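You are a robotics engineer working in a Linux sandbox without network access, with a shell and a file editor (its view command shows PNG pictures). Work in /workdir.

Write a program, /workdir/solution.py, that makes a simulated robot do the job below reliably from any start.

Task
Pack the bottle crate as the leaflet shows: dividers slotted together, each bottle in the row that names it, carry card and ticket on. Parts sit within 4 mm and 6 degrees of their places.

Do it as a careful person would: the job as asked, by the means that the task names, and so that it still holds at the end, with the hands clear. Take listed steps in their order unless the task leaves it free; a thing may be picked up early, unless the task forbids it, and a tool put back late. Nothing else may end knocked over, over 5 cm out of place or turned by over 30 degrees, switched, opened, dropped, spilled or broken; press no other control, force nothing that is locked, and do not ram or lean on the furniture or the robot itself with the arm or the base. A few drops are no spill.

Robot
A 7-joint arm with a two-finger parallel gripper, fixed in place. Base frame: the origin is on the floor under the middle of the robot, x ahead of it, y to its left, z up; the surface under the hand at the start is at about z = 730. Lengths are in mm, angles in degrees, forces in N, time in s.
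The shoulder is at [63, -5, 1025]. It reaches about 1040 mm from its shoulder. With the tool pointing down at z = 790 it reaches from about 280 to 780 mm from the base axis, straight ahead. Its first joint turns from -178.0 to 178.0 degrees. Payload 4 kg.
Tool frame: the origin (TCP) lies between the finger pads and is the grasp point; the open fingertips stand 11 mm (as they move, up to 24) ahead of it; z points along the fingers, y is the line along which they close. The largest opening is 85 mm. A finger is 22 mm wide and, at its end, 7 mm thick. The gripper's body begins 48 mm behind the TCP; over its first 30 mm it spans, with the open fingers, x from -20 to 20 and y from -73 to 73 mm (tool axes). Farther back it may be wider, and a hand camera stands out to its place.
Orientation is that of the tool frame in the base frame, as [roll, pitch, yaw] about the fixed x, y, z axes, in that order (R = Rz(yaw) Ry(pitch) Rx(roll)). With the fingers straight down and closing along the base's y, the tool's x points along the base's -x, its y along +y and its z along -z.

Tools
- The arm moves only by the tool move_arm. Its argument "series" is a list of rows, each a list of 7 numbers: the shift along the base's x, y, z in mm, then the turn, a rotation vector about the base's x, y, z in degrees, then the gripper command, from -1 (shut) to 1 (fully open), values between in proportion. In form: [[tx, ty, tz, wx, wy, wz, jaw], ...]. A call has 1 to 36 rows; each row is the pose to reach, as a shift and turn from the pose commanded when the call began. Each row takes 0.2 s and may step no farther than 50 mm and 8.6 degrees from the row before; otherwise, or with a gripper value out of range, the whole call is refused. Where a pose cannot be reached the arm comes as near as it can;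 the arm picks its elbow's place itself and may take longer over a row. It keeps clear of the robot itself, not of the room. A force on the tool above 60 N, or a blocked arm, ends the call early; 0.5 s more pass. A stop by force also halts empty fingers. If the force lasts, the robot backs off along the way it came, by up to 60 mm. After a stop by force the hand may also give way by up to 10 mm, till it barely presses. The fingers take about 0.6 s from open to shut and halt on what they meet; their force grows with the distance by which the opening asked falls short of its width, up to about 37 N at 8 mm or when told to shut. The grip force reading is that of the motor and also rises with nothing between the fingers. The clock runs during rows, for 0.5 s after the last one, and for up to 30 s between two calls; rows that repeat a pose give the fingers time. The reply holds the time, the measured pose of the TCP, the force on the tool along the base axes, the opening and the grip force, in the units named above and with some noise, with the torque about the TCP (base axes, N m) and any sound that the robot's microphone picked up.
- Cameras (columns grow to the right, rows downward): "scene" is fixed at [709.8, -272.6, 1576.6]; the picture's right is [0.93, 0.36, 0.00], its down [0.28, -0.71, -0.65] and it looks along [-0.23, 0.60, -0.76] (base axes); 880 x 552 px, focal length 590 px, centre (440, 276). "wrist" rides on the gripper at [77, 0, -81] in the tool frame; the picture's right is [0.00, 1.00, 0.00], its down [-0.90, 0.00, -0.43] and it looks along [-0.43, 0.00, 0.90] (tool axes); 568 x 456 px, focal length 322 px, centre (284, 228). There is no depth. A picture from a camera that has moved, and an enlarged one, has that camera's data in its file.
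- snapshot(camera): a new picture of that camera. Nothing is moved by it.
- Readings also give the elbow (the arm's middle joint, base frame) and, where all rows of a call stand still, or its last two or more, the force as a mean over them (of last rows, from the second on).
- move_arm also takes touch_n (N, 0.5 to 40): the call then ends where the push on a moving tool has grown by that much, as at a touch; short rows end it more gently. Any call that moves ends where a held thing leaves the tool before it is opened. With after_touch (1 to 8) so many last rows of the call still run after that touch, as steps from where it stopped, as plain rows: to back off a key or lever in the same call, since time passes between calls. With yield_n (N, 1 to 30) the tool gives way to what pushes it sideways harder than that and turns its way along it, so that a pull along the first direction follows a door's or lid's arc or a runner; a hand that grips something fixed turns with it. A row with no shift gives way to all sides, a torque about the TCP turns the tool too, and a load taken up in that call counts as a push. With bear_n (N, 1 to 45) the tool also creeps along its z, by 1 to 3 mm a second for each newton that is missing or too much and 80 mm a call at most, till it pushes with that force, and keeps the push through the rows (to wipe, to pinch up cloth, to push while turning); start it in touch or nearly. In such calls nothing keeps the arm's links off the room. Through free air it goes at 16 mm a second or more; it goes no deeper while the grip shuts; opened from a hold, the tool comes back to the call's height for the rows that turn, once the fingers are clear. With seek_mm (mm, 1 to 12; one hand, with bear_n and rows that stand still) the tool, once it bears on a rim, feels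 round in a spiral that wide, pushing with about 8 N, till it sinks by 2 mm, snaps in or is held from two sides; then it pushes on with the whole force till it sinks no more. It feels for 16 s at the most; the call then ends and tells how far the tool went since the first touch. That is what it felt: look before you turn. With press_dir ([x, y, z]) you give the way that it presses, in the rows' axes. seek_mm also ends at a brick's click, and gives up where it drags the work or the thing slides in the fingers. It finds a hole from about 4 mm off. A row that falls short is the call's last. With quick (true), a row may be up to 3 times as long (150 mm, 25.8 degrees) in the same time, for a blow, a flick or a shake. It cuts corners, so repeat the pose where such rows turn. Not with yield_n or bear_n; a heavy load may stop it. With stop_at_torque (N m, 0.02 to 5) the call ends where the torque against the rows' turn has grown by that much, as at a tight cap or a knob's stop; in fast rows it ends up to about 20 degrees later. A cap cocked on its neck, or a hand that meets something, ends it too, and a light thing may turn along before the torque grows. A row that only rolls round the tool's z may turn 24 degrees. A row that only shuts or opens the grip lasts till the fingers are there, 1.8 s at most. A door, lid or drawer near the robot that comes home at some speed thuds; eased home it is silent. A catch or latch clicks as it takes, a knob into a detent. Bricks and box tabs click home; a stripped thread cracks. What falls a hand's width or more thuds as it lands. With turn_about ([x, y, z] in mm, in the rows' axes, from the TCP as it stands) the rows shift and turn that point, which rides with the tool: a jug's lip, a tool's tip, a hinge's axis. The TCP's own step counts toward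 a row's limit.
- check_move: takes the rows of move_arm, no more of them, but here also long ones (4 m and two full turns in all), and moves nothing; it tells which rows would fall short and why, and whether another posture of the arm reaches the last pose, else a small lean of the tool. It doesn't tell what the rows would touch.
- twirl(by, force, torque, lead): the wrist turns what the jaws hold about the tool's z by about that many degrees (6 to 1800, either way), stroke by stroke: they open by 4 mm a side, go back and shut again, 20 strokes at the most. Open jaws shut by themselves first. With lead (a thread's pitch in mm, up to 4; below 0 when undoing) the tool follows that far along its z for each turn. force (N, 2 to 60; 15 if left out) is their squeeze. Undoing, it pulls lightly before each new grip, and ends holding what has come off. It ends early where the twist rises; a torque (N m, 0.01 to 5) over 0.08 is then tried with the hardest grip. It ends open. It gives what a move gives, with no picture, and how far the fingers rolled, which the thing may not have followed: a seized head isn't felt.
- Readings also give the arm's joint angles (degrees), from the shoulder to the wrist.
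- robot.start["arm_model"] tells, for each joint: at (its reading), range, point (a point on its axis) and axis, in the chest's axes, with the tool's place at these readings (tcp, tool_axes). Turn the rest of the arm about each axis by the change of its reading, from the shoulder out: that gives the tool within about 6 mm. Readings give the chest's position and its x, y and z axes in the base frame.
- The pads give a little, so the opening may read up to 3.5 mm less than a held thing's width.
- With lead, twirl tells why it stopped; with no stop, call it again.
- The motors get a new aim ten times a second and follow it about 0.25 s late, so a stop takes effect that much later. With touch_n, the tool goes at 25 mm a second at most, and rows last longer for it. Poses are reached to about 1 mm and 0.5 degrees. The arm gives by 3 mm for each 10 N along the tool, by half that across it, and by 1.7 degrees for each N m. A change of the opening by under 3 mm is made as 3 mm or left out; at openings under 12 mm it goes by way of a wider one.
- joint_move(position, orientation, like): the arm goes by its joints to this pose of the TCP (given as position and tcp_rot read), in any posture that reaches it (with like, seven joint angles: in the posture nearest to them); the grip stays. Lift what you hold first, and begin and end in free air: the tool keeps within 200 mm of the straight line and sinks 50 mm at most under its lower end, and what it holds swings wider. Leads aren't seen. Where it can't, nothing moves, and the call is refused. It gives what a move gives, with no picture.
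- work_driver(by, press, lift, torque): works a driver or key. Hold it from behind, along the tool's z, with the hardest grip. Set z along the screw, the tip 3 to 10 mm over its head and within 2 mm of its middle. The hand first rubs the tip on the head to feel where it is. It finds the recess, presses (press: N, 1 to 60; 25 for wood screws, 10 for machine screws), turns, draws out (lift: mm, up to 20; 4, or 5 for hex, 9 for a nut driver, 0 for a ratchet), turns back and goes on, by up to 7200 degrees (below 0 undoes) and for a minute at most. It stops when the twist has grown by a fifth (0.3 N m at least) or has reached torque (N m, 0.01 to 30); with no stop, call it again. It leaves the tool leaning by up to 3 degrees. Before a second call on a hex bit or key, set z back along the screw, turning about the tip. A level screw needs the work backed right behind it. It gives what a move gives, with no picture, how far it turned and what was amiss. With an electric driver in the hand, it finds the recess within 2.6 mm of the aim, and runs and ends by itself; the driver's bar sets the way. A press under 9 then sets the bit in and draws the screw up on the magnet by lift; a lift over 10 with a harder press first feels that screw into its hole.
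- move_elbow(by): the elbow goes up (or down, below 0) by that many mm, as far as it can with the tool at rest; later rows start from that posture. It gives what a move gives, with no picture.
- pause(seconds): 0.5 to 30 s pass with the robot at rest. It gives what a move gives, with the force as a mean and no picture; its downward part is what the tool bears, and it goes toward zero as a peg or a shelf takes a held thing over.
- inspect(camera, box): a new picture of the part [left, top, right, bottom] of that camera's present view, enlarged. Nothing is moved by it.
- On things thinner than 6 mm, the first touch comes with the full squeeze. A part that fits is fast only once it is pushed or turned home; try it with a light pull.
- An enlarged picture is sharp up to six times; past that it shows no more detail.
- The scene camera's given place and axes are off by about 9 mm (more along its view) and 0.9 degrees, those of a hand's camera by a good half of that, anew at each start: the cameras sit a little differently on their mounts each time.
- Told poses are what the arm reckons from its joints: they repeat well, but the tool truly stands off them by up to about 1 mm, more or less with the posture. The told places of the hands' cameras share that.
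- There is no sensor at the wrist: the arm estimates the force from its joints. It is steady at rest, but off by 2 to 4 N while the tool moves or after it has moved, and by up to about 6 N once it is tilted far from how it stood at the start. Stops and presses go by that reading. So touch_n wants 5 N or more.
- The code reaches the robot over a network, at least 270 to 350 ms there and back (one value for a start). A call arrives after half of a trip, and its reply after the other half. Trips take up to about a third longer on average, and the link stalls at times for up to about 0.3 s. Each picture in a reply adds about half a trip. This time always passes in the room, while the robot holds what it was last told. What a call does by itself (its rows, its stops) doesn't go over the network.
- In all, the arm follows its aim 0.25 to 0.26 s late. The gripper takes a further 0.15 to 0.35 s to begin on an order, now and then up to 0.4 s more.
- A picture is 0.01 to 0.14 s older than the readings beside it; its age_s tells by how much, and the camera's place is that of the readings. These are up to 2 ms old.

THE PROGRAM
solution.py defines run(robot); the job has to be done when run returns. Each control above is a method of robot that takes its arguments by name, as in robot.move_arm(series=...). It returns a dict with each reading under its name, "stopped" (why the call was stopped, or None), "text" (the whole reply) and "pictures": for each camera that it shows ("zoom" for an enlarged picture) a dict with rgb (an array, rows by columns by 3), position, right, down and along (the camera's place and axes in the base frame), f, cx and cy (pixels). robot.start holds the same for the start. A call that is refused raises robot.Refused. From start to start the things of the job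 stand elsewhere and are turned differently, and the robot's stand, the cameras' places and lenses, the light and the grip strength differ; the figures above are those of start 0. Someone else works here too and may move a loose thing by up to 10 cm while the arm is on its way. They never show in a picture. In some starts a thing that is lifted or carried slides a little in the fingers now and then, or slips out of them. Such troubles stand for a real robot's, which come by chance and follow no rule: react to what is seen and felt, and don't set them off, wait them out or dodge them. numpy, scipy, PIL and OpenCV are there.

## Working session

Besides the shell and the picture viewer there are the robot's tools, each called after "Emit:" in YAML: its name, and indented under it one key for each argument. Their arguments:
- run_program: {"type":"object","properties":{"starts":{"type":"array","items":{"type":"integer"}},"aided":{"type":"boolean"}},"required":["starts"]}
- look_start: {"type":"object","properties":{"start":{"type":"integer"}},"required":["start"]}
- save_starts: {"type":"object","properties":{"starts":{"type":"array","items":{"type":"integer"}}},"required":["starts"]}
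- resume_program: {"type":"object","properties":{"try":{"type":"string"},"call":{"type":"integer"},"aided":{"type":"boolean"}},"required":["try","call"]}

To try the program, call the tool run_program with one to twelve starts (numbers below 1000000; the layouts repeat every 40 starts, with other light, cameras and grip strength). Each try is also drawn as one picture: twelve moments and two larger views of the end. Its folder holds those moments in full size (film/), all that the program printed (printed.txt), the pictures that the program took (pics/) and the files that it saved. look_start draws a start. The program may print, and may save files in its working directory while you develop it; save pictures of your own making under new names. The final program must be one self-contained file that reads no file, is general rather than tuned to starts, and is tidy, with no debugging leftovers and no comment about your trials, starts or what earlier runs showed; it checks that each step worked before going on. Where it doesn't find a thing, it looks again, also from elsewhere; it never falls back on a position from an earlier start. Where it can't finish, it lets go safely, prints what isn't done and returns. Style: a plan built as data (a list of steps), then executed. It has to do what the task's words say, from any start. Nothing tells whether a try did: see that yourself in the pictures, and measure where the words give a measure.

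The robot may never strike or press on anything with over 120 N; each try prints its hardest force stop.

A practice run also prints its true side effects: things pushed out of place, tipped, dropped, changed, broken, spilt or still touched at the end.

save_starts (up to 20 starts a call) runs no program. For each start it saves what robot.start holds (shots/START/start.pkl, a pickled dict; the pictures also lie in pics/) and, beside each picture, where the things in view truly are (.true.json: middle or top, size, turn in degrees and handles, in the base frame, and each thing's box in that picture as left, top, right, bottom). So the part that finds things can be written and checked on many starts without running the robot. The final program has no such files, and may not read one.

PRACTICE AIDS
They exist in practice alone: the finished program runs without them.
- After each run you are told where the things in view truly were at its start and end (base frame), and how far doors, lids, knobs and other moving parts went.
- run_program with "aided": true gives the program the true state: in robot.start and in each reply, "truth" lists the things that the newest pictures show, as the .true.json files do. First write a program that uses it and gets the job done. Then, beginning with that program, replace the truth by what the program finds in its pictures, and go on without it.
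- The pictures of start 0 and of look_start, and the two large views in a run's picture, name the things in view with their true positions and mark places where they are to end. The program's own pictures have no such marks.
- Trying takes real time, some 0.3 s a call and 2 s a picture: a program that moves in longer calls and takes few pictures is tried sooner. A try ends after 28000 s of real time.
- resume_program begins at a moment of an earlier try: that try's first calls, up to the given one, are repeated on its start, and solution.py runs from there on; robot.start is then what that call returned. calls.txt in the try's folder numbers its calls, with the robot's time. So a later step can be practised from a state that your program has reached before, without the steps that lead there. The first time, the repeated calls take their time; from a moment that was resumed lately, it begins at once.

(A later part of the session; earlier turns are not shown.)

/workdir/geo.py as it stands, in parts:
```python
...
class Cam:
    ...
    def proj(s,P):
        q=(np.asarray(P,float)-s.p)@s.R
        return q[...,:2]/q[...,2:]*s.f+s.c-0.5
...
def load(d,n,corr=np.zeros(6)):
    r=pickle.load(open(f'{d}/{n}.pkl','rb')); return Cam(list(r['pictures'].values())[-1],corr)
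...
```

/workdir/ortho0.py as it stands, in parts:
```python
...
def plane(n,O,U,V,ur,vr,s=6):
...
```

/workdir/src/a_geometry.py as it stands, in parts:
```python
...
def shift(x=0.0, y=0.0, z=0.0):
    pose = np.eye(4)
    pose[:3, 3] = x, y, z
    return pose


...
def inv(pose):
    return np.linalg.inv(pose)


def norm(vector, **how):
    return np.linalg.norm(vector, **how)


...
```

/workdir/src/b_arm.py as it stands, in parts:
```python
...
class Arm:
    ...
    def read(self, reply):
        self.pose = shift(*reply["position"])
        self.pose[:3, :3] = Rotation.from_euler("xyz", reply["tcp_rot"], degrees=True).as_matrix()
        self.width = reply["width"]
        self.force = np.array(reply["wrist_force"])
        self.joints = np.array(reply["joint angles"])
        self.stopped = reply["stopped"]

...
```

Emit:
run_program:
  starts: [10,15]
  aided: true

```text
start 10: the program ran to its end; ended at 79 s after 44 calls; force stops 0; side effects: none; picture: runs/007_start10/film.png
truly, at the start (base frame, mm): bottle crate middle [330.0, 507.0, 780.0], turned -48.0 degrees; short divider middle [-70.0, 662.0, 767.0], turned -45.0 degrees; short divider middle [-45.0, 686.0, 767.0], turned -45.0 degrees; short divider middle [-21.0, 710.0, 767.0], turned -45.0 degrees; long divider middle [35.0, 702.0, 767.0], turned -45.0 degrees; long divider middle [59.0, 726.0, 767.0], turned -45.0 degrees; carry card middle [134.0, 801.0, 765.0], turned -45.0 degrees; round ticket middle [53.0, 587.0, 756.0], turned -45.0 degrees; small olive oil bottle middle [566.0, 333.0, 792.0], turned -146.0 degrees; small olive oil bottle middle [513.0, 159.0, 792.0], turned 29.0 degrees; small olive oil bottle middle [562.0, 449.0, 792.0], turned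 -72.0 degrees; small vinegar bottle middle [509.0, 276.0, 792.0], turned 103.0 degrees; small vinegar bottle middle [392.0, 279.0, 792.0], turned -45.0 degrees; small vinegar bottle middle [682.0, 329.0, 792.0], turned 2.0 degrees; small date syrup bottle middle [569.0, 216.0, 792.0], turned 140.0 degrees; small date syrup bottle middle [626.0, 272.0, 792.0], turned -109.0 degrees
truly, at the end (base frame, mm): bottle crate middle [330.0, 507.0, 780.0], turned -48.0 degrees; short divider middle [-70.0, 662.0, 767.0], turned -45.0 degrees; short divider middle [-45.0, 686.0, 767.0], turned -45.0 degrees; short divider middle [-21.0, 710.0, 767.0], turned -45.0 degrees; long divider middle [35.0, 702.0, 767.0], turned -45.0 degrees; long divider middle [59.0, 726.0, 767.0], turned -45.0 degrees; carry card middle [134.0, 801.0, 765.0], turned -45.0 degrees; round ticket middle [53.0, 587.0, 756.0], turned -45.0 degrees; small olive oil bottle middle [566.0, 333.0, 792.0], turned -146.0 degrees; small olive oil bottle middle [513.0, 159.0, 792.0], turned 29.0 degrees; small olive oil bottle middle [562.0, 449.0, 792.0], turned -72.0 degrees; small vinegar bottle middle [509.0, 276.0, 792.0], turned 103.0 degrees; small vinegar bottle middle [392.0, 279.0, 792.0], turned -45.0 degrees; small vinegar bottle middle [682.0, 329.0, 792.0], turned 2.0 degrees; small date syrup bottle middle [569.0, 216.0, 792.0], turned 140.0 degrees; small date syrup bottle middle [626.0, 272.0, 792.0], turned -109.0 degrees
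survey True None [ 370. -443. 1120.] [-48.  36.  38.  49. -36. 106. 108.] 98 0 [-0.1 -0.6  0.3] [0.  0.  0.1]
survey True None [ 528. -270. 1120.] [-26.  35.  31.  48. -32. 104. 106.] 98 0 [ 0.1 -0.3  0.3] [-0.   0.1  0.1]
survey True None [ 597.  -47. 1120.] [ -2.  35.  26.  48. -29. 104. 104.] 98 0 [-0.5  0.1  0.3] [-0.1  0.2 -0.1]
survey True None [ 567.  185. 1120.] [ 19.  34.  19.  48. -25. 102. 102.] 98 0 [-0.  -0.1  0.5] [-0.1 -0.1  0.1]
survey True None [ 441.  382. 1120.] [ 41.  34.  11.  48. -21. 101. 100.] 98 0 [-0.4 -0.3  0.1] [-0.2 -0.1 -0.1]
survey True None [ 244.  507. 1120.] [ 63.  34.   4.  48. -17. 100.  97.] 98 0 [-1.  -0.4  0.2] [-0.   0.2  0. ]
survey True None [  12.  538. 1120.] [ 86.  34.  -1.  48. -15. 100.  96.] 98 0 [-0.6  0.2  0.2] [-0.1 -0.   0.1]
short True None [-70. 662. 950.] [104.  54.  13.  39. -14.  84.  40.] 35 0 [-0.2  0.3  0.2] [-0.1 -0.  -0.1]
long True None [ 59. 726. 950.] [ 87.  58.   8.  32. -19.  81.  53.] 50 0 [0.  0.  0.3] [0.1 0.  0.2]
ticket True None [ 53. 587. 950.] [97. 42. 14. 62. -9. 77. 50.] 44 0 [-0.1  0.4  0.5] [-0.1 -0.1  0.1]
card True None [134. 801. 950.] [106.  63.  46.  37. -17.  62. -41.] -49 0 [ 0.   0.1 -0.4] [-0.  -0.3  0.1]
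crate True None [ 323.  515. 1000.] [ 84.  44.  50.  60. -32.  88. -91.] -111 0 [0.1 0.4 0.4] [ 0. -0.  0.]
crate True None [248. 434. 990.] [ 82.  14.  11. 105.  10.  44. -36.] -31 0 [-0.6  0.2  0.2] [-0.1 -0.2  0.1]
crate True None [ 337.  500. 1000.] [ 56.  39. -10.  60.   6.  82.  67.] 71 0 [0.1 0.2 0. ] [-0.1  0.1  0.1]
crate True None [ 390.  509. 1000.] [ 47.  52. -21.  36.   8.  98. 122.] 129 0 [ 0.1  0.1 -0.1] [-0.  0.  0.]
bottle True None [566. 333. 930.] [ 39.  46.  13.  59. -10.  76.   6.] 0 0 [ 0.  -0.2 -0.3] [0.  0.1 0.1]
bottle True None [562. 449. 930.] [44. 58. 11. 33. -9. 89.  3.] 0 0 [-0.3 -0.4  0. ] [ 0.1  0.1 -0.1]
bottle True None [391. 279. 930.] [ 49.  24.  12. 100.  -6.  57.   6.] 0 0 [-0.7  0.2 -0.1] [ 0.1 -0.2  0.2]
bottle True None [682. 329. 929.] [ 33.  54.  15.  44. -13.  73.   6.] 0 0 [-0.1  0.2 -0.6] [-0.   0.1 -0.1]
bottle True None [569. 216. 930.] [ 32.  39.  17.  74. -12.  69.   8.] 0 0 [ 0.  -0.1 -0.1] [ 0.  -0.  -0.1]

start 15: the program ran to its end; ended at 79 s after 44 calls; force stops 0; side effects: none; picture: runs/007_start15/film.png
truly, at the start (base frame, mm): bottle crate middle [430.0, -23.0, 780.0], turned -83.0 degrees; short divider middle [274.0, 378.0, 767.0], turned -91.0 degrees; short divider middle [308.0, 377.0, 767.0], turned -91.0 degrees; short divider middle [342.0, 377.0, 767.0], turned -91.0 degrees; long divider middle [376.0, 331.0, 767.0], turned -91.0 degrees; long divider middle [410.0, 331.0, 767.0], turned -91.0 degrees; carry card middle [516.0, 329.0, 765.0], turned -91.0 degrees; round ticket middle [306.0, 237.0, 756.0], turned -91.0 degrees; small olive oil bottle middle [485.0, -315.0, 792.0], turned 169.0 degrees; small olive oil bottle middle [325.0, -400.0, 792.0], turned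 -16.0 degrees; small olive oil bottle middle [565.0, -230.0, 792.0], turned -117.0 degrees; small vinegar bottle middle [405.0, -315.0, 792.0], turned 58.0 degrees; small vinegar bottle middle [325.0, -230.0, 792.0], turned -90.0 degrees; small vinegar bottle middle [565.0, -400.0, 792.0], turned -43.0 degrees; small date syrup bottle middle [405.0, -400.0, 792.0], turned 95.0 degrees; small date syrup bottle middle [485.0, -400.0, 792.0], turned -154.0 degrees
truly, at the end (base frame, mm): bottle crate middle [430.0, -23.0, 780.0], turned -83.0 degrees; short divider middle [274.0, 378.0, 767.0], turned -91.0 degrees; short divider middle [308.0, 377.0, 767.0], turned -91.0 degrees; short divider middle [342.0, 377.0, 767.0], turned -91.0 degrees; long divider middle [376.0, 331.0, 767.0], turned -91.0 degrees; long divider middle [410.0, 331.0, 767.0], turned -91.0 degrees; carry card middle [516.0, 329.0, 765.0], turned -91.0 degrees; small olive oil bottle middle [485.0, -315.0, 792.0], turned 169.0 degrees; small olive oil bottle middle [325.0, -400.0, 792.0], turned -16.0 degrees; small olive oil bottle middle [565.0, -230.0, 792.0], turned -117.0 degrees; small vinegar bottle middle [405.0, -315.0, 792.0], turned 58.0 degrees; small vinegar bottle middle [325.0, -230.0, 792.0], turned -90.0 degrees; small vinegar bottle middle [565.0, -400.0, 792.0], turned -43.0 degrees; small date syrup bottle middle [405.0, -400.0, 792.0], turned 95.0 degrees; small date syrup bottle middle [485.0, -400.0, 792.0], turned -154.0 degrees; small date syrup bottle middle [565.0, -315.0, 792.0], turned -80.0 degrees
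survey True None [ 370. -442. 1119.] [-77.  38. -34.  47.   5.  99.  85.] 98 0 [-0.1 -0.2 -0.6] [0.2 0.  0.1]
survey True None [ 528. -270. 1120.] [-54.  38. -40.  47.   9.  99.  83.] 98 0 [ 0.1  0.4 -0.2] [ 0.1 -0.   0. ]
survey True None [ 598.  -47. 1120.] [-30.  39. -43.  47.  11.  99.  82.] 98 0 [-0.1  0.4  0.2] [-0.2 -0.2 -0.1]
survey True None [ 567.  186. 1120.] [ -6.  40. -48.  47.  14. 100.  80.] 98 0 [-0.3  1.   0.3] [-0.1 -0.  -0.1]
survey True None [ 442.  382. 1120.] [ 18.  41. -52.  46.  17. 100.  78.] 98 0 [ 0.2  0.5 -0.1] [-0.1  0.1 -0.1]
survey True None [ 244.  508. 1120.] [ 42.  42. -54.  47.  19. 100.  78.] 98 0 [-0.5  0.2  0.3] [ 0.  -0.2  0.1]
survey True None [  13.  538. 1120.] [ 67.  43. -58.  46.  21. 101.  76.] 98 0 [-0.4 -0.1  0.1] [-0.1 -0.1  0.2]
short True None [275. 377. 950.] [ 37.  26. -33.  96.  16.  62.  14.] 29 0 [ 0.8 -0.6  0.2] [ 0.2  0.1 -0.2]
long True None [410. 331. 950.] [ 24.  32. -30.  87.  17.  66.  31.] 46 0 [-0.1 -0.2 -0.1] [ 0.1  0.1 -0.1]
ticket True None [306. 237. 950.] [ 15.  14. -34. 112.   9.  56.  35.] 45 0 [-0.2 -0.3 -0.1] [ 0.2  0.1 -0.1]
card True None [516. 329. 950.] [ 32.  39.  -8.  68.   5.  73. -40.] -37 0 [ 0.2  0.4 -0.4] [-0.2 -0.1 -0.1]
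crate True None [ 428.  -14. 1000.] [ 10.  11.  15. 103.  -3.  66. -77.] -81 0 [-0.3 -0.6  0. ] [ 0.1 -0.1 -0. ]
crate True None [321. -37. 990.] [ 17. -19.  25. 135.   4.  43.  13.] 25 0 [ 0.2 -0.4 -0.2] [ 0.1 -0.1  0.1]
crate True None [ 432.  -33. 1000.] [ 27.  13.  40. 103.  -9.  67. 113.] 102 0 [0.3 0.2 0.3] [-0.   0.1 -0.1]
crate True None [ 505.   58. 1020.] [  50.   54.   87.   71.  -35.  105. -106.] -148 0 [-0.1  0.1 -0.2] [-0.1  0.1 -0. ]
bottle True None [ 485. -314.  930.] [-10.  41.  49.  80. -32.  72.  25.] 0 0 [ 0.   0.5 -0.3] [ 0.1  0.1 -0. ]
bottle True None [ 566. -230.  930.] [ -1.  44.  46.  74. -31.  75.  22.] 0 0 [ 0.7  0.2 -0.4] [ 0.   0.  -0.2]
bottle True None [ 325. -230.  930.] [  5.  20.  60. 115. -22.  56.  25.] 0 0 [ 0.1  0.4 -0.1] [ 0.1 -0.2  0.3]
bottle True None [ 565. -400.  930.] [-24.  56.  46.  47. -37.  88.  17.] 0 0 [0.1 0.  0.1] [ 0.2 -0.   0.1]
bottle True None [ 405. -400.  930.] [-21.  42.  51.  81. -33.  73.  26.] 0 0 [-0.4  0.5 -0.1] [-0.3  0.   0. ]
```

```bash
cd /workdir; sed -i 's/ok=a.swing(g); print(tag.*snap(tag)/ok=a.swing(g); snap(tag)\n        if not ok: print(tag,"short",a.stopped,a.joints)/' collect.py; cat src/a_geometry.py src/b_arm.py collect.py > solution.py
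```

```text
(no output)
```

Emit:
run_program:
  starts: [0,2,7,8,9,13]
  aided: true

```text
start 0: the program ran to its end; ended at 82 s after 44 calls; force stops 0; side effects: none; picture: runs/008_start0/film.png
truly, at the start (base frame, mm): bottle crate middle [455.0, 392.0, 780.0], turned -57.0 degrees; short divider middle [108.0, 518.0, 767.0], turned -45.0 degrees; short divider middle [132.0, 542.0, 767.0], turned -45.0 degrees; short divider middle [156.0, 566.0, 767.0], turned -45.0 degrees; long divider middle [212.0, 559.0, 767.0], turned -45.0 degrees; long divider middle [236.0, 583.0, 767.0], turned -45.0 degrees; carry card middle [311.0, 658.0, 765.0], turned -45.0 degrees; round ticket middle [231.0, 443.0, 756.0], turned -45.0 degrees; small olive oil bottle middle [707.0, 191.0, 792.0], turned -146.0 degrees; small olive oil bottle middle [654.0, 18.0, 792.0], turned 29.0 degrees; small olive oil bottle middle [704.0, 308.0, 792.0], turned -72.0 degrees; small vinegar bottle middle [651.0, 134.0, 792.0], turned 103.0 degrees; small vinegar bottle middle [534.0, 138.0, 792.0], turned -45.0 degrees; small vinegar bottle middle [824.0, 187.0, 792.0], turned 2.0 degrees; small date syrup bottle middle [711.0, 74.0, 792.0], turned 140.0 degrees; small date syrup bottle middle [767.0, 131.0, 792.0], turned -109.0 degrees
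truly, at the end (base frame, mm): bottle crate middle [455.0, 392.0, 780.0], turned -57.0 degrees; short divider middle [108.0, 518.0, 767.0], turned -45.0 degrees; short divider middle [132.0, 542.0, 767.0], turned -45.0 degrees; short divider middle [156.0, 566.0, 767.0], turned -45.0 degrees; long divider middle [212.0, 559.0, 767.0], turned -45.0 degrees; round ticket middle [231.0, 443.0, 756.0], turned -45.0 degrees; small olive oil bottle middle [707.0, 191.0, 792.0], turned -146.0 degrees; small olive oil bottle middle [654.0, 18.0, 792.0], turned 29.0 degrees; small olive oil bottle middle [704.0, 308.0, 792.0], turned -72.0 degrees; small vinegar bottle middle [651.0, 134.0, 792.0], turned 103.0 degrees; small vinegar bottle middle [534.0, 138.0, 792.0], turned -45.0 degrees; small vinegar bottle middle [824.0, 187.0, 792.0], turned 2.0 degrees; small date syrup bottle middle [711.0, 74.0, 792.0], turned 140.0 degrees; small date syrup bottle middle [767.0, 131.0, 792.0], turned -109.0 degrees; small date syrup bottle middle [764.0, 247.0, 792.0], turned -35.0 degrees; small rose water bottle middle [590.0, 194.0, 792.0], turned 66.0 degrees

start 2: the program ran to its end; ended at 75 s after 44 calls; force stops 0; side effects: none; picture: runs/008_start2/film.png
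truly, at the start (base frame, mm): bottle crate middle [325.0, 360.0, 780.0], turned -50.0 degrees; short divider middle [-19.0, 485.0, 767.0], turned -47.0 degrees; short divider middle [5.0, 508.0, 767.0], turned -47.0 degrees; short divider middle [30.0, 531.0, 767.0], turned -47.0 degrees; long divider middle [86.0, 521.0, 767.0], turned -47.0 degrees; long divider middle [111.0, 545.0, 767.0], turned -47.0 degrees; carry card middle [188.0, 617.0, 765.0], turned -47.0 degrees; round ticket middle [101.0, 406.0, 756.0], turned -47.0 degrees; small olive oil bottle middle [601.0, 156.0, 792.0], turned -146.0 degrees; small olive oil bottle middle [548.0, -18.0, 792.0], turned 29.0 degrees; small olive oil bottle middle [598.0, 272.0, 792.0], turned -72.0 degrees; small vinegar bottle middle [544.0, 99.0, 792.0], turned 103.0 degrees; small vinegar bottle middle [428.0, 103.0, 792.0], turned -45.0 degrees; small vinegar bottle middle [718.0, 152.0, 792.0], turned 2.0 degrees; small date syrup bottle middle [605.0, 39.0, 792.0], turned 140.0 degrees; small date syrup bottle middle [661.0, 95.0, 792.0], turned -109.0 degrees
truly, at the end (base frame, mm): bottle crate middle [325.0, 360.0, 780.0], turned -50.0 degrees; short divider middle [-19.0, 485.0, 767.0], turned -47.0 degrees; short divider middle [5.0, 508.0, 767.0], turned -47.0 degrees; short divider middle [30.0, 531.0, 767.0], turned -47.0 degrees; long divider middle [86.0, 521.0, 767.0], turned -47.0 degrees; long divider middle [111.0, 545.0, 767.0], turned -47.0 degrees; carry card middle [188.0, 617.0, 765.0], turned -47.0 degrees; round ticket middle [101.0, 406.0, 756.0], turned -47.0 degrees; small olive oil bottle middle [601.0, 156.0, 792.0], turned -146.0 degrees; small olive oil bottle middle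 [548.0, -18.0, 792.0], turned 29.0 degrees; small olive oil bottle middle [598.0, 272.0, 792.0], turned -72.0 degrees; small vinegar bottle middle [544.0, 99.0, 792.0], turned 103.0 degrees; small vinegar bottle middle [428.0, 103.0, 792.0], turned -45.0 degrees; small vinegar bottle middle [718.0, 152.0, 792.0], turned 2.0 degrees; small date syrup bottle middle [605.0, 39.0, 792.0], turned 140.0 degrees; small date syrup bottle middle [661.0, 95.0, 792.0], turned -109.0 degrees

start 7: the program ran to its end; ended at 80 s after 44 calls; force stops 0; side effects: none; picture: runs/008_start7/film.png
truly, at the start (base frame, mm): bottle crate middle [429.0, 176.0, 780.0], turned -90.0 degrees; short divider middle [283.0, 511.0, 767.0], turned -90.0 degrees; short divider middle [317.0, 511.0, 767.0], turned -90.0 degrees; short divider middle [351.0, 510.0, 767.0], turned -90.0 degrees; long divider middle [384.0, 465.0, 767.0], turned -90.0 degrees; long divider middle [418.0, 465.0, 767.0], turned -90.0 degrees; carry card middle [524.0, 464.0, 765.0], turned -90.0 degrees; round ticket middle [316.0, 371.0, 756.0], turned -90.0 degrees; small olive oil bottle middle [485.0, -165.0, 792.0], turned 169.0 degrees; small olive oil bottle middle [325.0, -250.0, 792.0], turned -16.0 degrees; small olive oil bottle middle [565.0, -80.0, 792.0], turned -117.0 degrees; small vinegar bottle middle [405.0, -165.0, 792.0], turned 58.0 degrees; small vinegar bottle middle [325.0, -80.0, 792.0], turned -90.0 degrees; small vinegar bottle middle [565.0, -250.0, 792.0], turned -43.0 degrees; small date syrup bottle middle [405.0, -250.0, 792.0], turned 95.0 degrees; small date syrup bottle middle [485.0, -250.0, 792.0], turned -154.0 degrees
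truly, at the end (base frame, mm): bottle crate middle [429.0, 176.0, 780.0], turned -90.0 degrees; short divider middle [283.0, 511.0, 767.0], turned -90.0 degrees; short divider middle [317.0, 511.0, 767.0], turned -90.0 degrees; short divider middle [351.0, 510.0, 767.0], turned -90.0 degrees; long divider middle [384.0, 465.0, 767.0], turned -90.0 degrees; long divider middle [418.0, 465.0, 767.0], turned -90.0 degrees; carry card middle [524.0, 464.0, 765.0], turned -90.0 degrees; round ticket middle [316.0, 371.0, 756.0], turned -90.0 degrees; small olive oil bottle middle [485.0, -165.0, 792.0], turned 169.0 degrees; small olive oil bottle middle [325.0, -250.0, 792.0], turned -16.0 degrees; small olive oil bottle middle [565.0, -80.0, 792.0], turned -117.0 degrees; small vinegar bottle middle [405.0, -165.0, 792.0], turned 58.0 degrees; small vinegar bottle middle [325.0, -80.0, 792.0], turned -90.0 degrees; small vinegar bottle middle [565.0, -250.0, 792.0], turned -43.0 degrees; small date syrup bottle middle [405.0, -250.0, 792.0], turned 95.0 degrees; small date syrup bottle middle [485.0, -250.0, 792.0], turned -154.0 degrees

start 8: the program ran to its end; ended at 78 s after 44 calls; force stops 0; side effects: none; picture: runs/008_start8/film.png
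truly, at the start (base frame, mm): bottle crate middle [319.0, 431.0, 780.0], turned -67.0 degrees; short divider middle [-33.0, 567.0, 767.0], turned -45.0 degrees; short divider middle [-9.0, 591.0, 767.0], turned -45.0 degrees; short divider middle [14.0, 615.0, 767.0], turned -45.0 degrees; long divider middle [70.0, 608.0, 767.0], turned -45.0 degrees; long divider middle [94.0, 632.0, 767.0], turned -45.0 degrees; carry card middle [168.0, 708.0, 765.0], turned -45.0 degrees; round ticket middle [90.0, 493.0, 756.0], turned -45.0 degrees; small olive oil bottle middle [566.0, 262.0, 792.0], turned -146.0 degrees; small olive oil bottle middle [513.0, 89.0, 792.0], turned 29.0 degrees; small olive oil bottle middle [562.0, 379.0, 792.0], turned -72.0 degrees; small vinegar bottle middle [509.0, 205.0, 792.0], turned 103.0 degrees; small vinegar bottle middle [392.0, 209.0, 792.0], turned -45.0 degrees; small vinegar bottle middle [682.0, 258.0, 792.0], turned 2.0 degrees; small date syrup bottle middle [569.0, 145.0, 792.0], turned 140.0 degrees; small date syrup bottle middle [626.0, 202.0, 792.0], turned -109.0 degrees
truly, at the end (base frame, mm): bottle crate middle [319.0, 431.0, 780.0], turned -67.0 degrees; short divider middle [-33.0, 567.0, 767.0], turned -45.0 degrees; short divider middle [-9.0, 591.0, 767.0], turned -45.0 degrees; short divider middle [14.0, 615.0, 767.0], turned -45.0 degrees; long divider middle [70.0, 608.0, 767.0], turned -45.0 degrees; long divider middle [94.0, 632.0, 767.0], turned -45.0 degrees; carry card middle [168.0, 708.0, 765.0], turned -45.0 degrees; round ticket middle [90.0, 493.0, 756.0], turned -45.0 degrees; small olive oil bottle middle [566.0, 262.0, 792.0], turned -146.0 degrees; small olive oil bottle middle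 [513.0, 89.0, 792.0], turned 29.0 degrees; small olive oil bottle middle [562.0, 379.0, 792.0], turned -72.0 degrees; small vinegar bottle middle [509.0, 205.0, 792.0], turned 103.0 degrees; small vinegar bottle middle [392.0, 209.0, 792.0], turned -45.0 degrees; small vinegar bottle middle [682.0, 258.0, 792.0], turned 2.0 degrees; small date syrup bottle middle [569.0, 145.0, 792.0], turned 140.0 degrees; small date syrup bottle middle [626.0, 202.0, 792.0], turned -109.0 degrees

start 9: the program ran to its end; ended at 79 s after 44 calls; force stops 0; side effects: none; picture: runs/008_start9/film.png
truly, at the start (base frame, mm): bottle crate middle [381.0, 371.0, 780.0], turned -24.0 degrees; short divider middle [30.0, 502.0, 767.0], turned -44.0 degrees; short divider middle [54.0, 526.0, 767.0], turned -44.0 degrees; short divider middle [78.0, 551.0, 767.0], turned -44.0 degrees; long divider middle [134.0, 544.0, 767.0], turned -44.0 degrees; long divider middle [157.0, 568.0, 767.0], turned -44.0 degrees; carry card middle [231.0, 644.0, 765.0], turned -44.0 degrees; round ticket middle [155.0, 429.0, 756.0], turned -44.0 degrees; small olive oil bottle middle [636.0, 191.0, 792.0], turned -146.0 degrees; small olive oil bottle middle [583.0, 18.0, 792.0], turned 29.0 degrees; small olive oil bottle middle [633.0, 308.0, 792.0], turned -72.0 degrees; small vinegar bottle middle [580.0, 135.0, 792.0], turned 103.0 degrees; small vinegar bottle middle [463.0, 138.0, 792.0], turned -45.0 degrees; small vinegar bottle middle [753.0, 188.0, 792.0], turned 2.0 degrees; small date syrup bottle middle [640.0, 75.0, 792.0], turned 140.0 degrees; small date syrup bottle middle [696.0, 131.0, 792.0], turned -109.0 degrees
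truly, at the end (base frame, mm): bottle crate middle [381.0, 371.0, 780.0], turned -24.0 degrees; short divider middle [30.0, 502.0, 767.0], turned -44.0 degrees; short divider middle [54.0, 526.0, 767.0], turned -44.0 degrees; short divider middle [78.0, 551.0, 767.0], turned -44.0 degrees; long divider middle [134.0, 544.0, 767.0], turned -44.0 degrees; long divider middle [157.0, 568.0, 767.0], turned -44.0 degrees; carry card middle [231.0, 644.0, 765.0], turned -44.0 degrees; round ticket middle [155.0, 429.0, 756.0], turned -44.0 degrees; small olive oil bottle middle [636.0, 191.0, 792.0], turned -146.0 degrees; small olive oil bottle middle [583.0, 18.0, 792.0], turned 29.0 degrees; small olive oil bottle middle [633.0, 308.0, 792.0], turned -72.0 degrees; small vinegar bottle middle [580.0, 135.0, 792.0], turned 103.0 degrees; small vinegar bottle middle [463.0, 138.0, 792.0], turned -45.0 degrees; small vinegar bottle middle [753.0, 188.0, 792.0], turned 2.0 degrees; small date syrup bottle middle [640.0, 75.0, 792.0], turned 140.0 degrees; small date syrup bottle middle [696.0, 131.0, 792.0], turned -109.0 degrees

start 13: the program ran to its end; ended at 82 s after 44 calls; force stops 0; side effects: none; picture: runs/008_start13/film.png
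truly, at the start (base frame, mm): bottle crate middle [343.0, 345.0, 780.0], turned -32.0 degrees; short divider middle [2.0, 483.0, 767.0], turned -45.0 degrees; short divider middle [26.0, 507.0, 767.0], turned -45.0 degrees; short divider middle [50.0, 531.0, 767.0], turned -45.0 degrees; long divider middle [106.0, 523.0, 767.0], turned -45.0 degrees; long divider middle [130.0, 547.0, 767.0], turned -45.0 degrees; carry card middle [205.0, 622.0, 765.0], turned -45.0 degrees; round ticket middle [125.0, 408.0, 756.0], turned -45.0 degrees; small olive oil bottle middle [601.0, 156.0, 792.0], turned -146.0 degrees; small olive oil bottle middle [548.0, -17.0, 792.0], turned 29.0 degrees; small olive oil bottle middle [597.0, 272.0, 792.0], turned -72.0 degrees; small vinegar bottle middle [544.0, 99.0, 792.0], turned 103.0 degrees; small vinegar bottle middle [428.0, 103.0, 792.0], turned -45.0 degrees; small vinegar bottle middle [718.0, 152.0, 792.0], turned 2.0 degrees; small date syrup bottle middle [605.0, 39.0, 792.0], turned 140.0 degrees; small date syrup bottle middle [661.0, 96.0, 792.0], turned -109.0 degrees
truly, at the end (base frame, mm): bottle crate middle [343.0, 345.0, 780.0], turned -32.0 degrees; short divider middle [2.0, 483.0, 767.0], turned -45.0 degrees; short divider middle [26.0, 507.0, 767.0], turned -45.0 degrees; short divider middle [50.0, 531.0, 767.0], turned -45.0 degrees; long divider middle [106.0, 523.0, 767.0], turned -45.0 degrees; long divider middle [130.0, 547.0, 767.0], turned -45.0 degrees; carry card middle [205.0, 622.0, 765.0], turned -45.0 degrees; round ticket middle [125.0, 408.0, 756.0], turned -45.0 degrees; small olive oil bottle middle [601.0, 156.0, 792.0], turned -146.0 degrees; small olive oil bottle middle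 [548.0, -17.0, 792.0], turned 29.0 degrees; small olive oil bottle middle [597.0, 272.0, 792.0], turned -72.0 degrees; small vinegar bottle middle [544.0, 99.0, 792.0], turned 103.0 degrees; small vinegar bottle middle [428.0, 103.0, 792.0], turned -45.0 degrees; small vinegar bottle middle [718.0, 152.0, 792.0], turned 2.0 degrees; small date syrup bottle middle [605.0, 39.0, 792.0], turned 140.0 degrees; small date syrup bottle middle [661.0, 96.0, 792.0], turned -109.0 degrees
```

```bash
cd /workdir; cat > data.py <<'E'
import pickle,glob,cv2,numpy as np
def loadall():
    out={}
    for f in sorted(glob.glob('runs/00[78]_start*/data.pkl')):
        d=pickle.load(open(f,'rb'))
        for e in d['log']: e['pic']['rgb']=cv2.imdecode(e['pic']['rgb'],1)
        out[int(f.split('start')[1].split('/')[0])]=d
    return out
def sheet(ims,cols,name,sc=1):
    ims=[cv2.resize(np.ascontiguousarray(i[:,:,::-1]),None,fx=sc,fy=sc,interpolation=cv2.INTER_AREA if sc<1 else cv2.INTER_CUBIC) for i in ims]
    H=max(i.shape[0] for i in ims); W=max(i.shape[1] for i in ims)
    ims=[np.pad(i,((0,H-i.shape[0]),(0,W-i.shape[1]),(0,0))) for i in ims]
    while len(ims)%cols: ims.append(ims[0]*0)
    cv2.imwrite(name,np.vstack([np.hstack(ims[i:i+cols]) for i in range(0,len(ims),cols)]))
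E
python3 -c "
from data import *
D=loadall(); ims=[]
for s,d in D.items():
    L=d['log']; k=2 if s in(7,15) else 4
    ims+=[L[k]['pic']['rgb'],L[k+2]['pic']['rgb'],L[8]['pic']['rgb']]
sheet(ims,6,'tmp/a.png',.5); print(list(D))"
```

```text
[10, 15, 0, 13, 2, 7, 8, 9]
```

View /workdir/tmp/a.png

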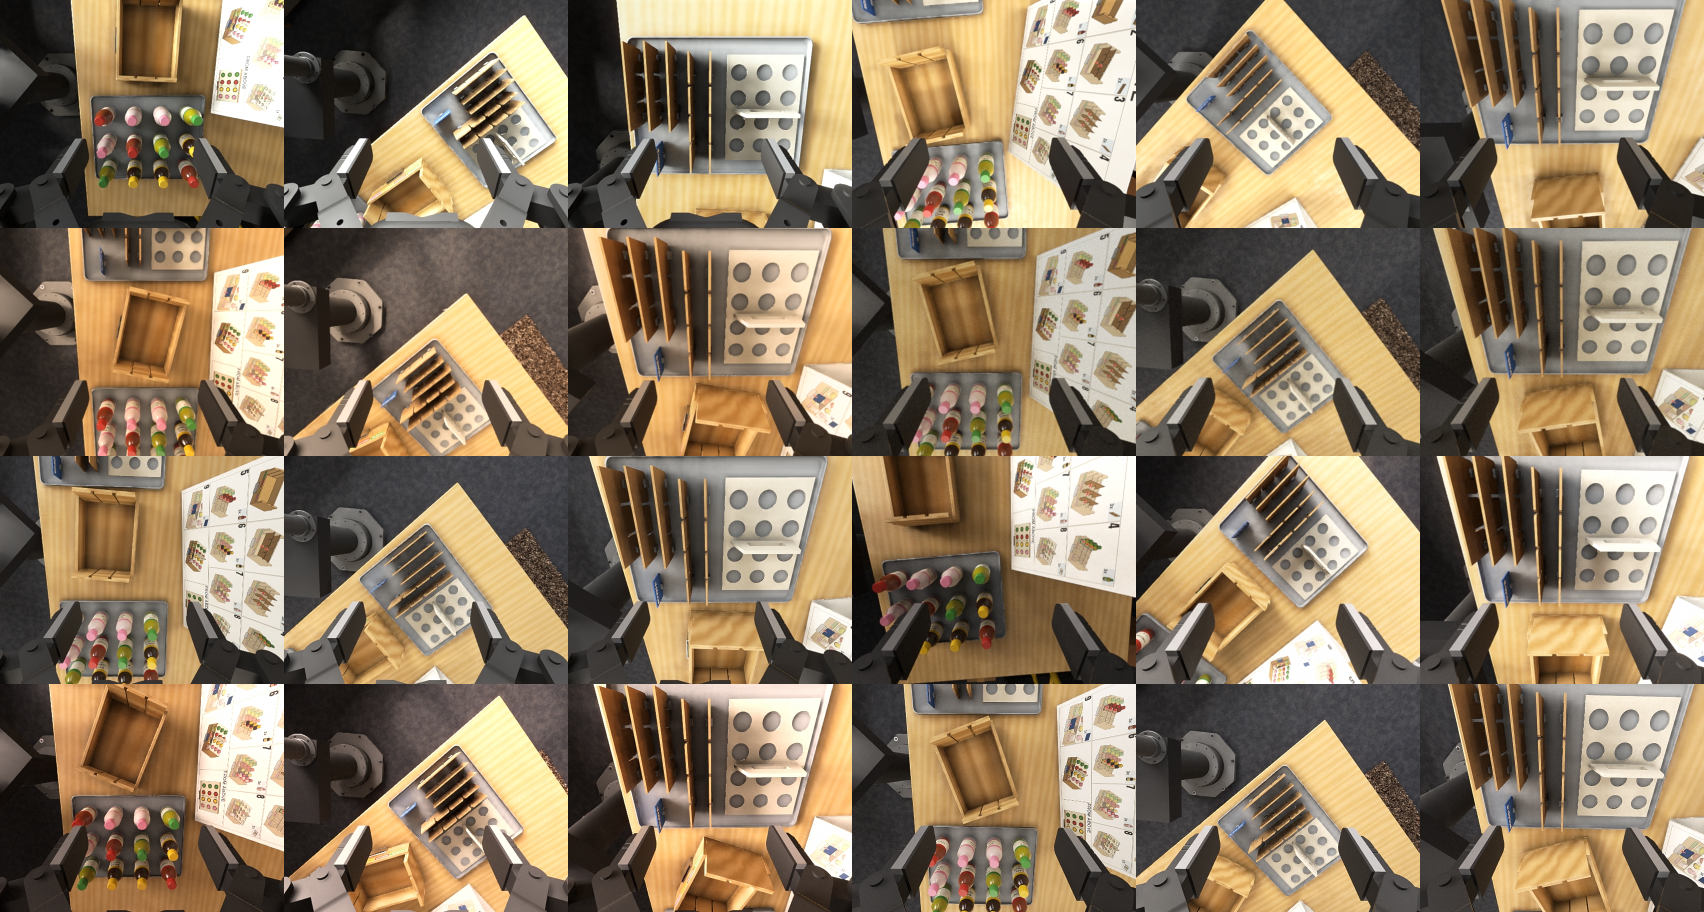

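```bash
cd /workdir; cat > chk.py <<'E'
from data import *
import sys; exec(open('src/a_geometry.py').read())
np.set_printoptions(suppress=True,linewidth=200,precision=2)
import geo
for s in range(20):
    d=pickle.load(open(f'shots/{s}/start.pkl','rb')); p=d['pictures']['wrist']
    T=shift(*d['position']); T[:3,:3]=Rotation.from_euler('xyz',d['tcp_rot'],degrees=True).as_matrix()
    C=shift(*p['position']); C[:3,:3]=np.column_stack([p['right'],p['down'],p['along']])
    M=inv(T)@C; print(s,M[:3,3],M[:3,2],p['f'],p['rgb'].shape,end=' | ' if s%2==0 else '\n')
D=loadall()
for s,d in D.items():
    out={}
    for e in d['log']:
        if e['tag'] not in('survey','bottle'): continue
        c=geo.Cam(e['pic'])
        for t in e['truth']:
            if 'small' in t['name']:
                u=c.proj([*t['centre'][:2],846]).round().astype(int)
                if 10<u[0]<558 and 10<u[1]<270: out.setdefault(t['name'][6:10],[]).append(np.median(c.rgb[u[1]-2:u[1]+3,u[0]-2:u[0]+3].reshape(-1,3),0))
    print(s,{k:(np.percentile(v,15,0).astype(int).tolist(),np.percentile(v,85,0).astype(int).tolist()) for k,v in out.items()})
E
python3 chk.py
cat > prof.py <<'E'
from geo import *
import ortho0
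from ortho0 import plane,stack
ortho0.D='runs/006_start4'; corr=ortho0.corr=np.load('tmp/corr4.npy')
ims=[]
for n,B in (('b2z',(405.5,-265.4)),('b3z',(405.5,-265.4)),('b4',(325.7,-180.3))):
    c=load(ortho0.D,n,corr); d=c.p[:2]-B; d/=np.linalg.norm(d); U=np.array([-d[1],d[0],0])
    for r in (22,12.2):
        ims.append(plane(n,np.r_[B+d*r,734.7],U,(0,0,1),(-20,20),(-10,125),5))
cv2.imwrite('tmp/b.png',np.hstack(ims))
E
python3 prof.py
```

```text
0 [ 76.6  -0.6 -81.6] [-0.43  0.    0.9 ] 321.5 (456, 568, 3) | 1 [ 76.8   -0.51 -81.6 ] [-0.43  0.    0.9 ] 321.5 (456, 568, 3)
2 [ 77.46   0.18 -81.44] [-0.43  0.    0.9 ] 321.5 (456, 568, 3) | 3 [ 76.5  -0.3 -81.3] [-0.43  0.    0.9 ] 321.5 (456, 568, 3)
4 [ 76.7   -0.33 -81.4 ] [-0.43  0.    0.9 ] 321.5 (456, 568, 3) | 5 [ 77.   -0.3 -81.7] [-0.43 -0.    0.9 ] 321.5 (456, 568, 3)
6 [ 77.3  -0.4 -81.5] [-0.43 -0.    0.9 ] 321.5 (456, 568, 3) | 7 [ 76.96  -0.3  -81.43] [-0.43 -0.    0.9 ] 321.5 (456, 568, 3)
8 [ 76.64   0.2  -81.67] [-0.43 -0.    0.9 ] 321.5 (456, 568, 3) | 9 [ 76.7  -0.4 -81.3] [-0.43  0.    0.9 ] 321.5 (456, 568, 3)
10 [ 77.5  -0.2 -81.5] [-0.43  0.    0.9 ] 321.5 (456, 568, 3) | 11 [ 77.16  -0.37 -81.43] [-0.43  0.    0.9 ] 321.5 (456, 568, 3)
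12 [ 76.8   0.5 -81.5] [-0.43  0.    0.9 ] 321.5 (456, 568, 3) | 13 [ 77.4   0.2 -81.4] [-0.43  0.    0.9 ] 321.5 (456, 568, 3)
14 [ 76.6   -0.13 -81.4 ] [-0.43 -0.    0.9 ] 321.5 (456, 568, 3) | 15 [ 76.46  -0.33 -81.43] [-0.43  0.    0.9 ] 321.5 (456, 568, 3)
16 [ 76.7   -0.17 -81.3 ] [-0.43 -0.    0.9 ] 321.5 (456, 568, 3) | 17 [ 76.9  -0.3 -81.3] [-0.43 -0.    0.9 ] 321.5 (456, 568, 3)
18 [ 76.8  -0.2 -81.4] [-0.43  0.    0.9 ] 321.5 (456, 568, 3) | 19 [ 76.5   0.2 -81.4] [-0.43  0.    0.9 ] 321.5 (456, 568, 3)
10 {'oliv': ([76, 140, 59], [111, 188, 93]), 'vine': ([184, 60, 47], [223, 77, 65]), 'date': ([227, 200, 53], [241, 213, 60])}
15 {'oliv': ([111, 191, 86], [131, 216, 102]), 'vine': ([244, 83, 60], [253, 93, 69]), 'date': ([255, 248, 110], [255, 255, 129])}
0 {'oliv': ([97, 145, 59], [122, 176, 77]), 'vine': ([221, 69, 46], [238, 83, 60]), 'date': ([247, 198, 60], [255, 225, 88])}
13 {'oliv': ([90, 150, 63], [98, 163, 70]), 'vine': ([191, 61, 44], [215, 77, 59]), 'date': ([219, 190, 60], [247, 219, 78])}
2 {'oliv': ([98, 158, 73], [106, 176, 82]), 'vine': ([211, 72, 57], [220, 105, 79]), 'date': ([239, 206, 66], [246, 213, 85])}
7 {'oliv': ([66, 120, 49], [85, 147, 66]), 'vine': ([117, 33, 25], [169, 51, 41]), 'date': ([197, 155, 28], [212, 172, 33])}
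8 {'oliv': ([106, 163, 69], [125, 183, 84]), 'date': ([242, 185, 38], [255, 202, 58]), 'vine': ([189, 62, 47], [231, 77, 61])}
9 {'oliv': ([104, 170, 78], [110, 179, 85]), 'vine': ([218, 73, 58], [230, 84, 67]), 'date': ([242, 205, 61], [250, 220, 83])}
```

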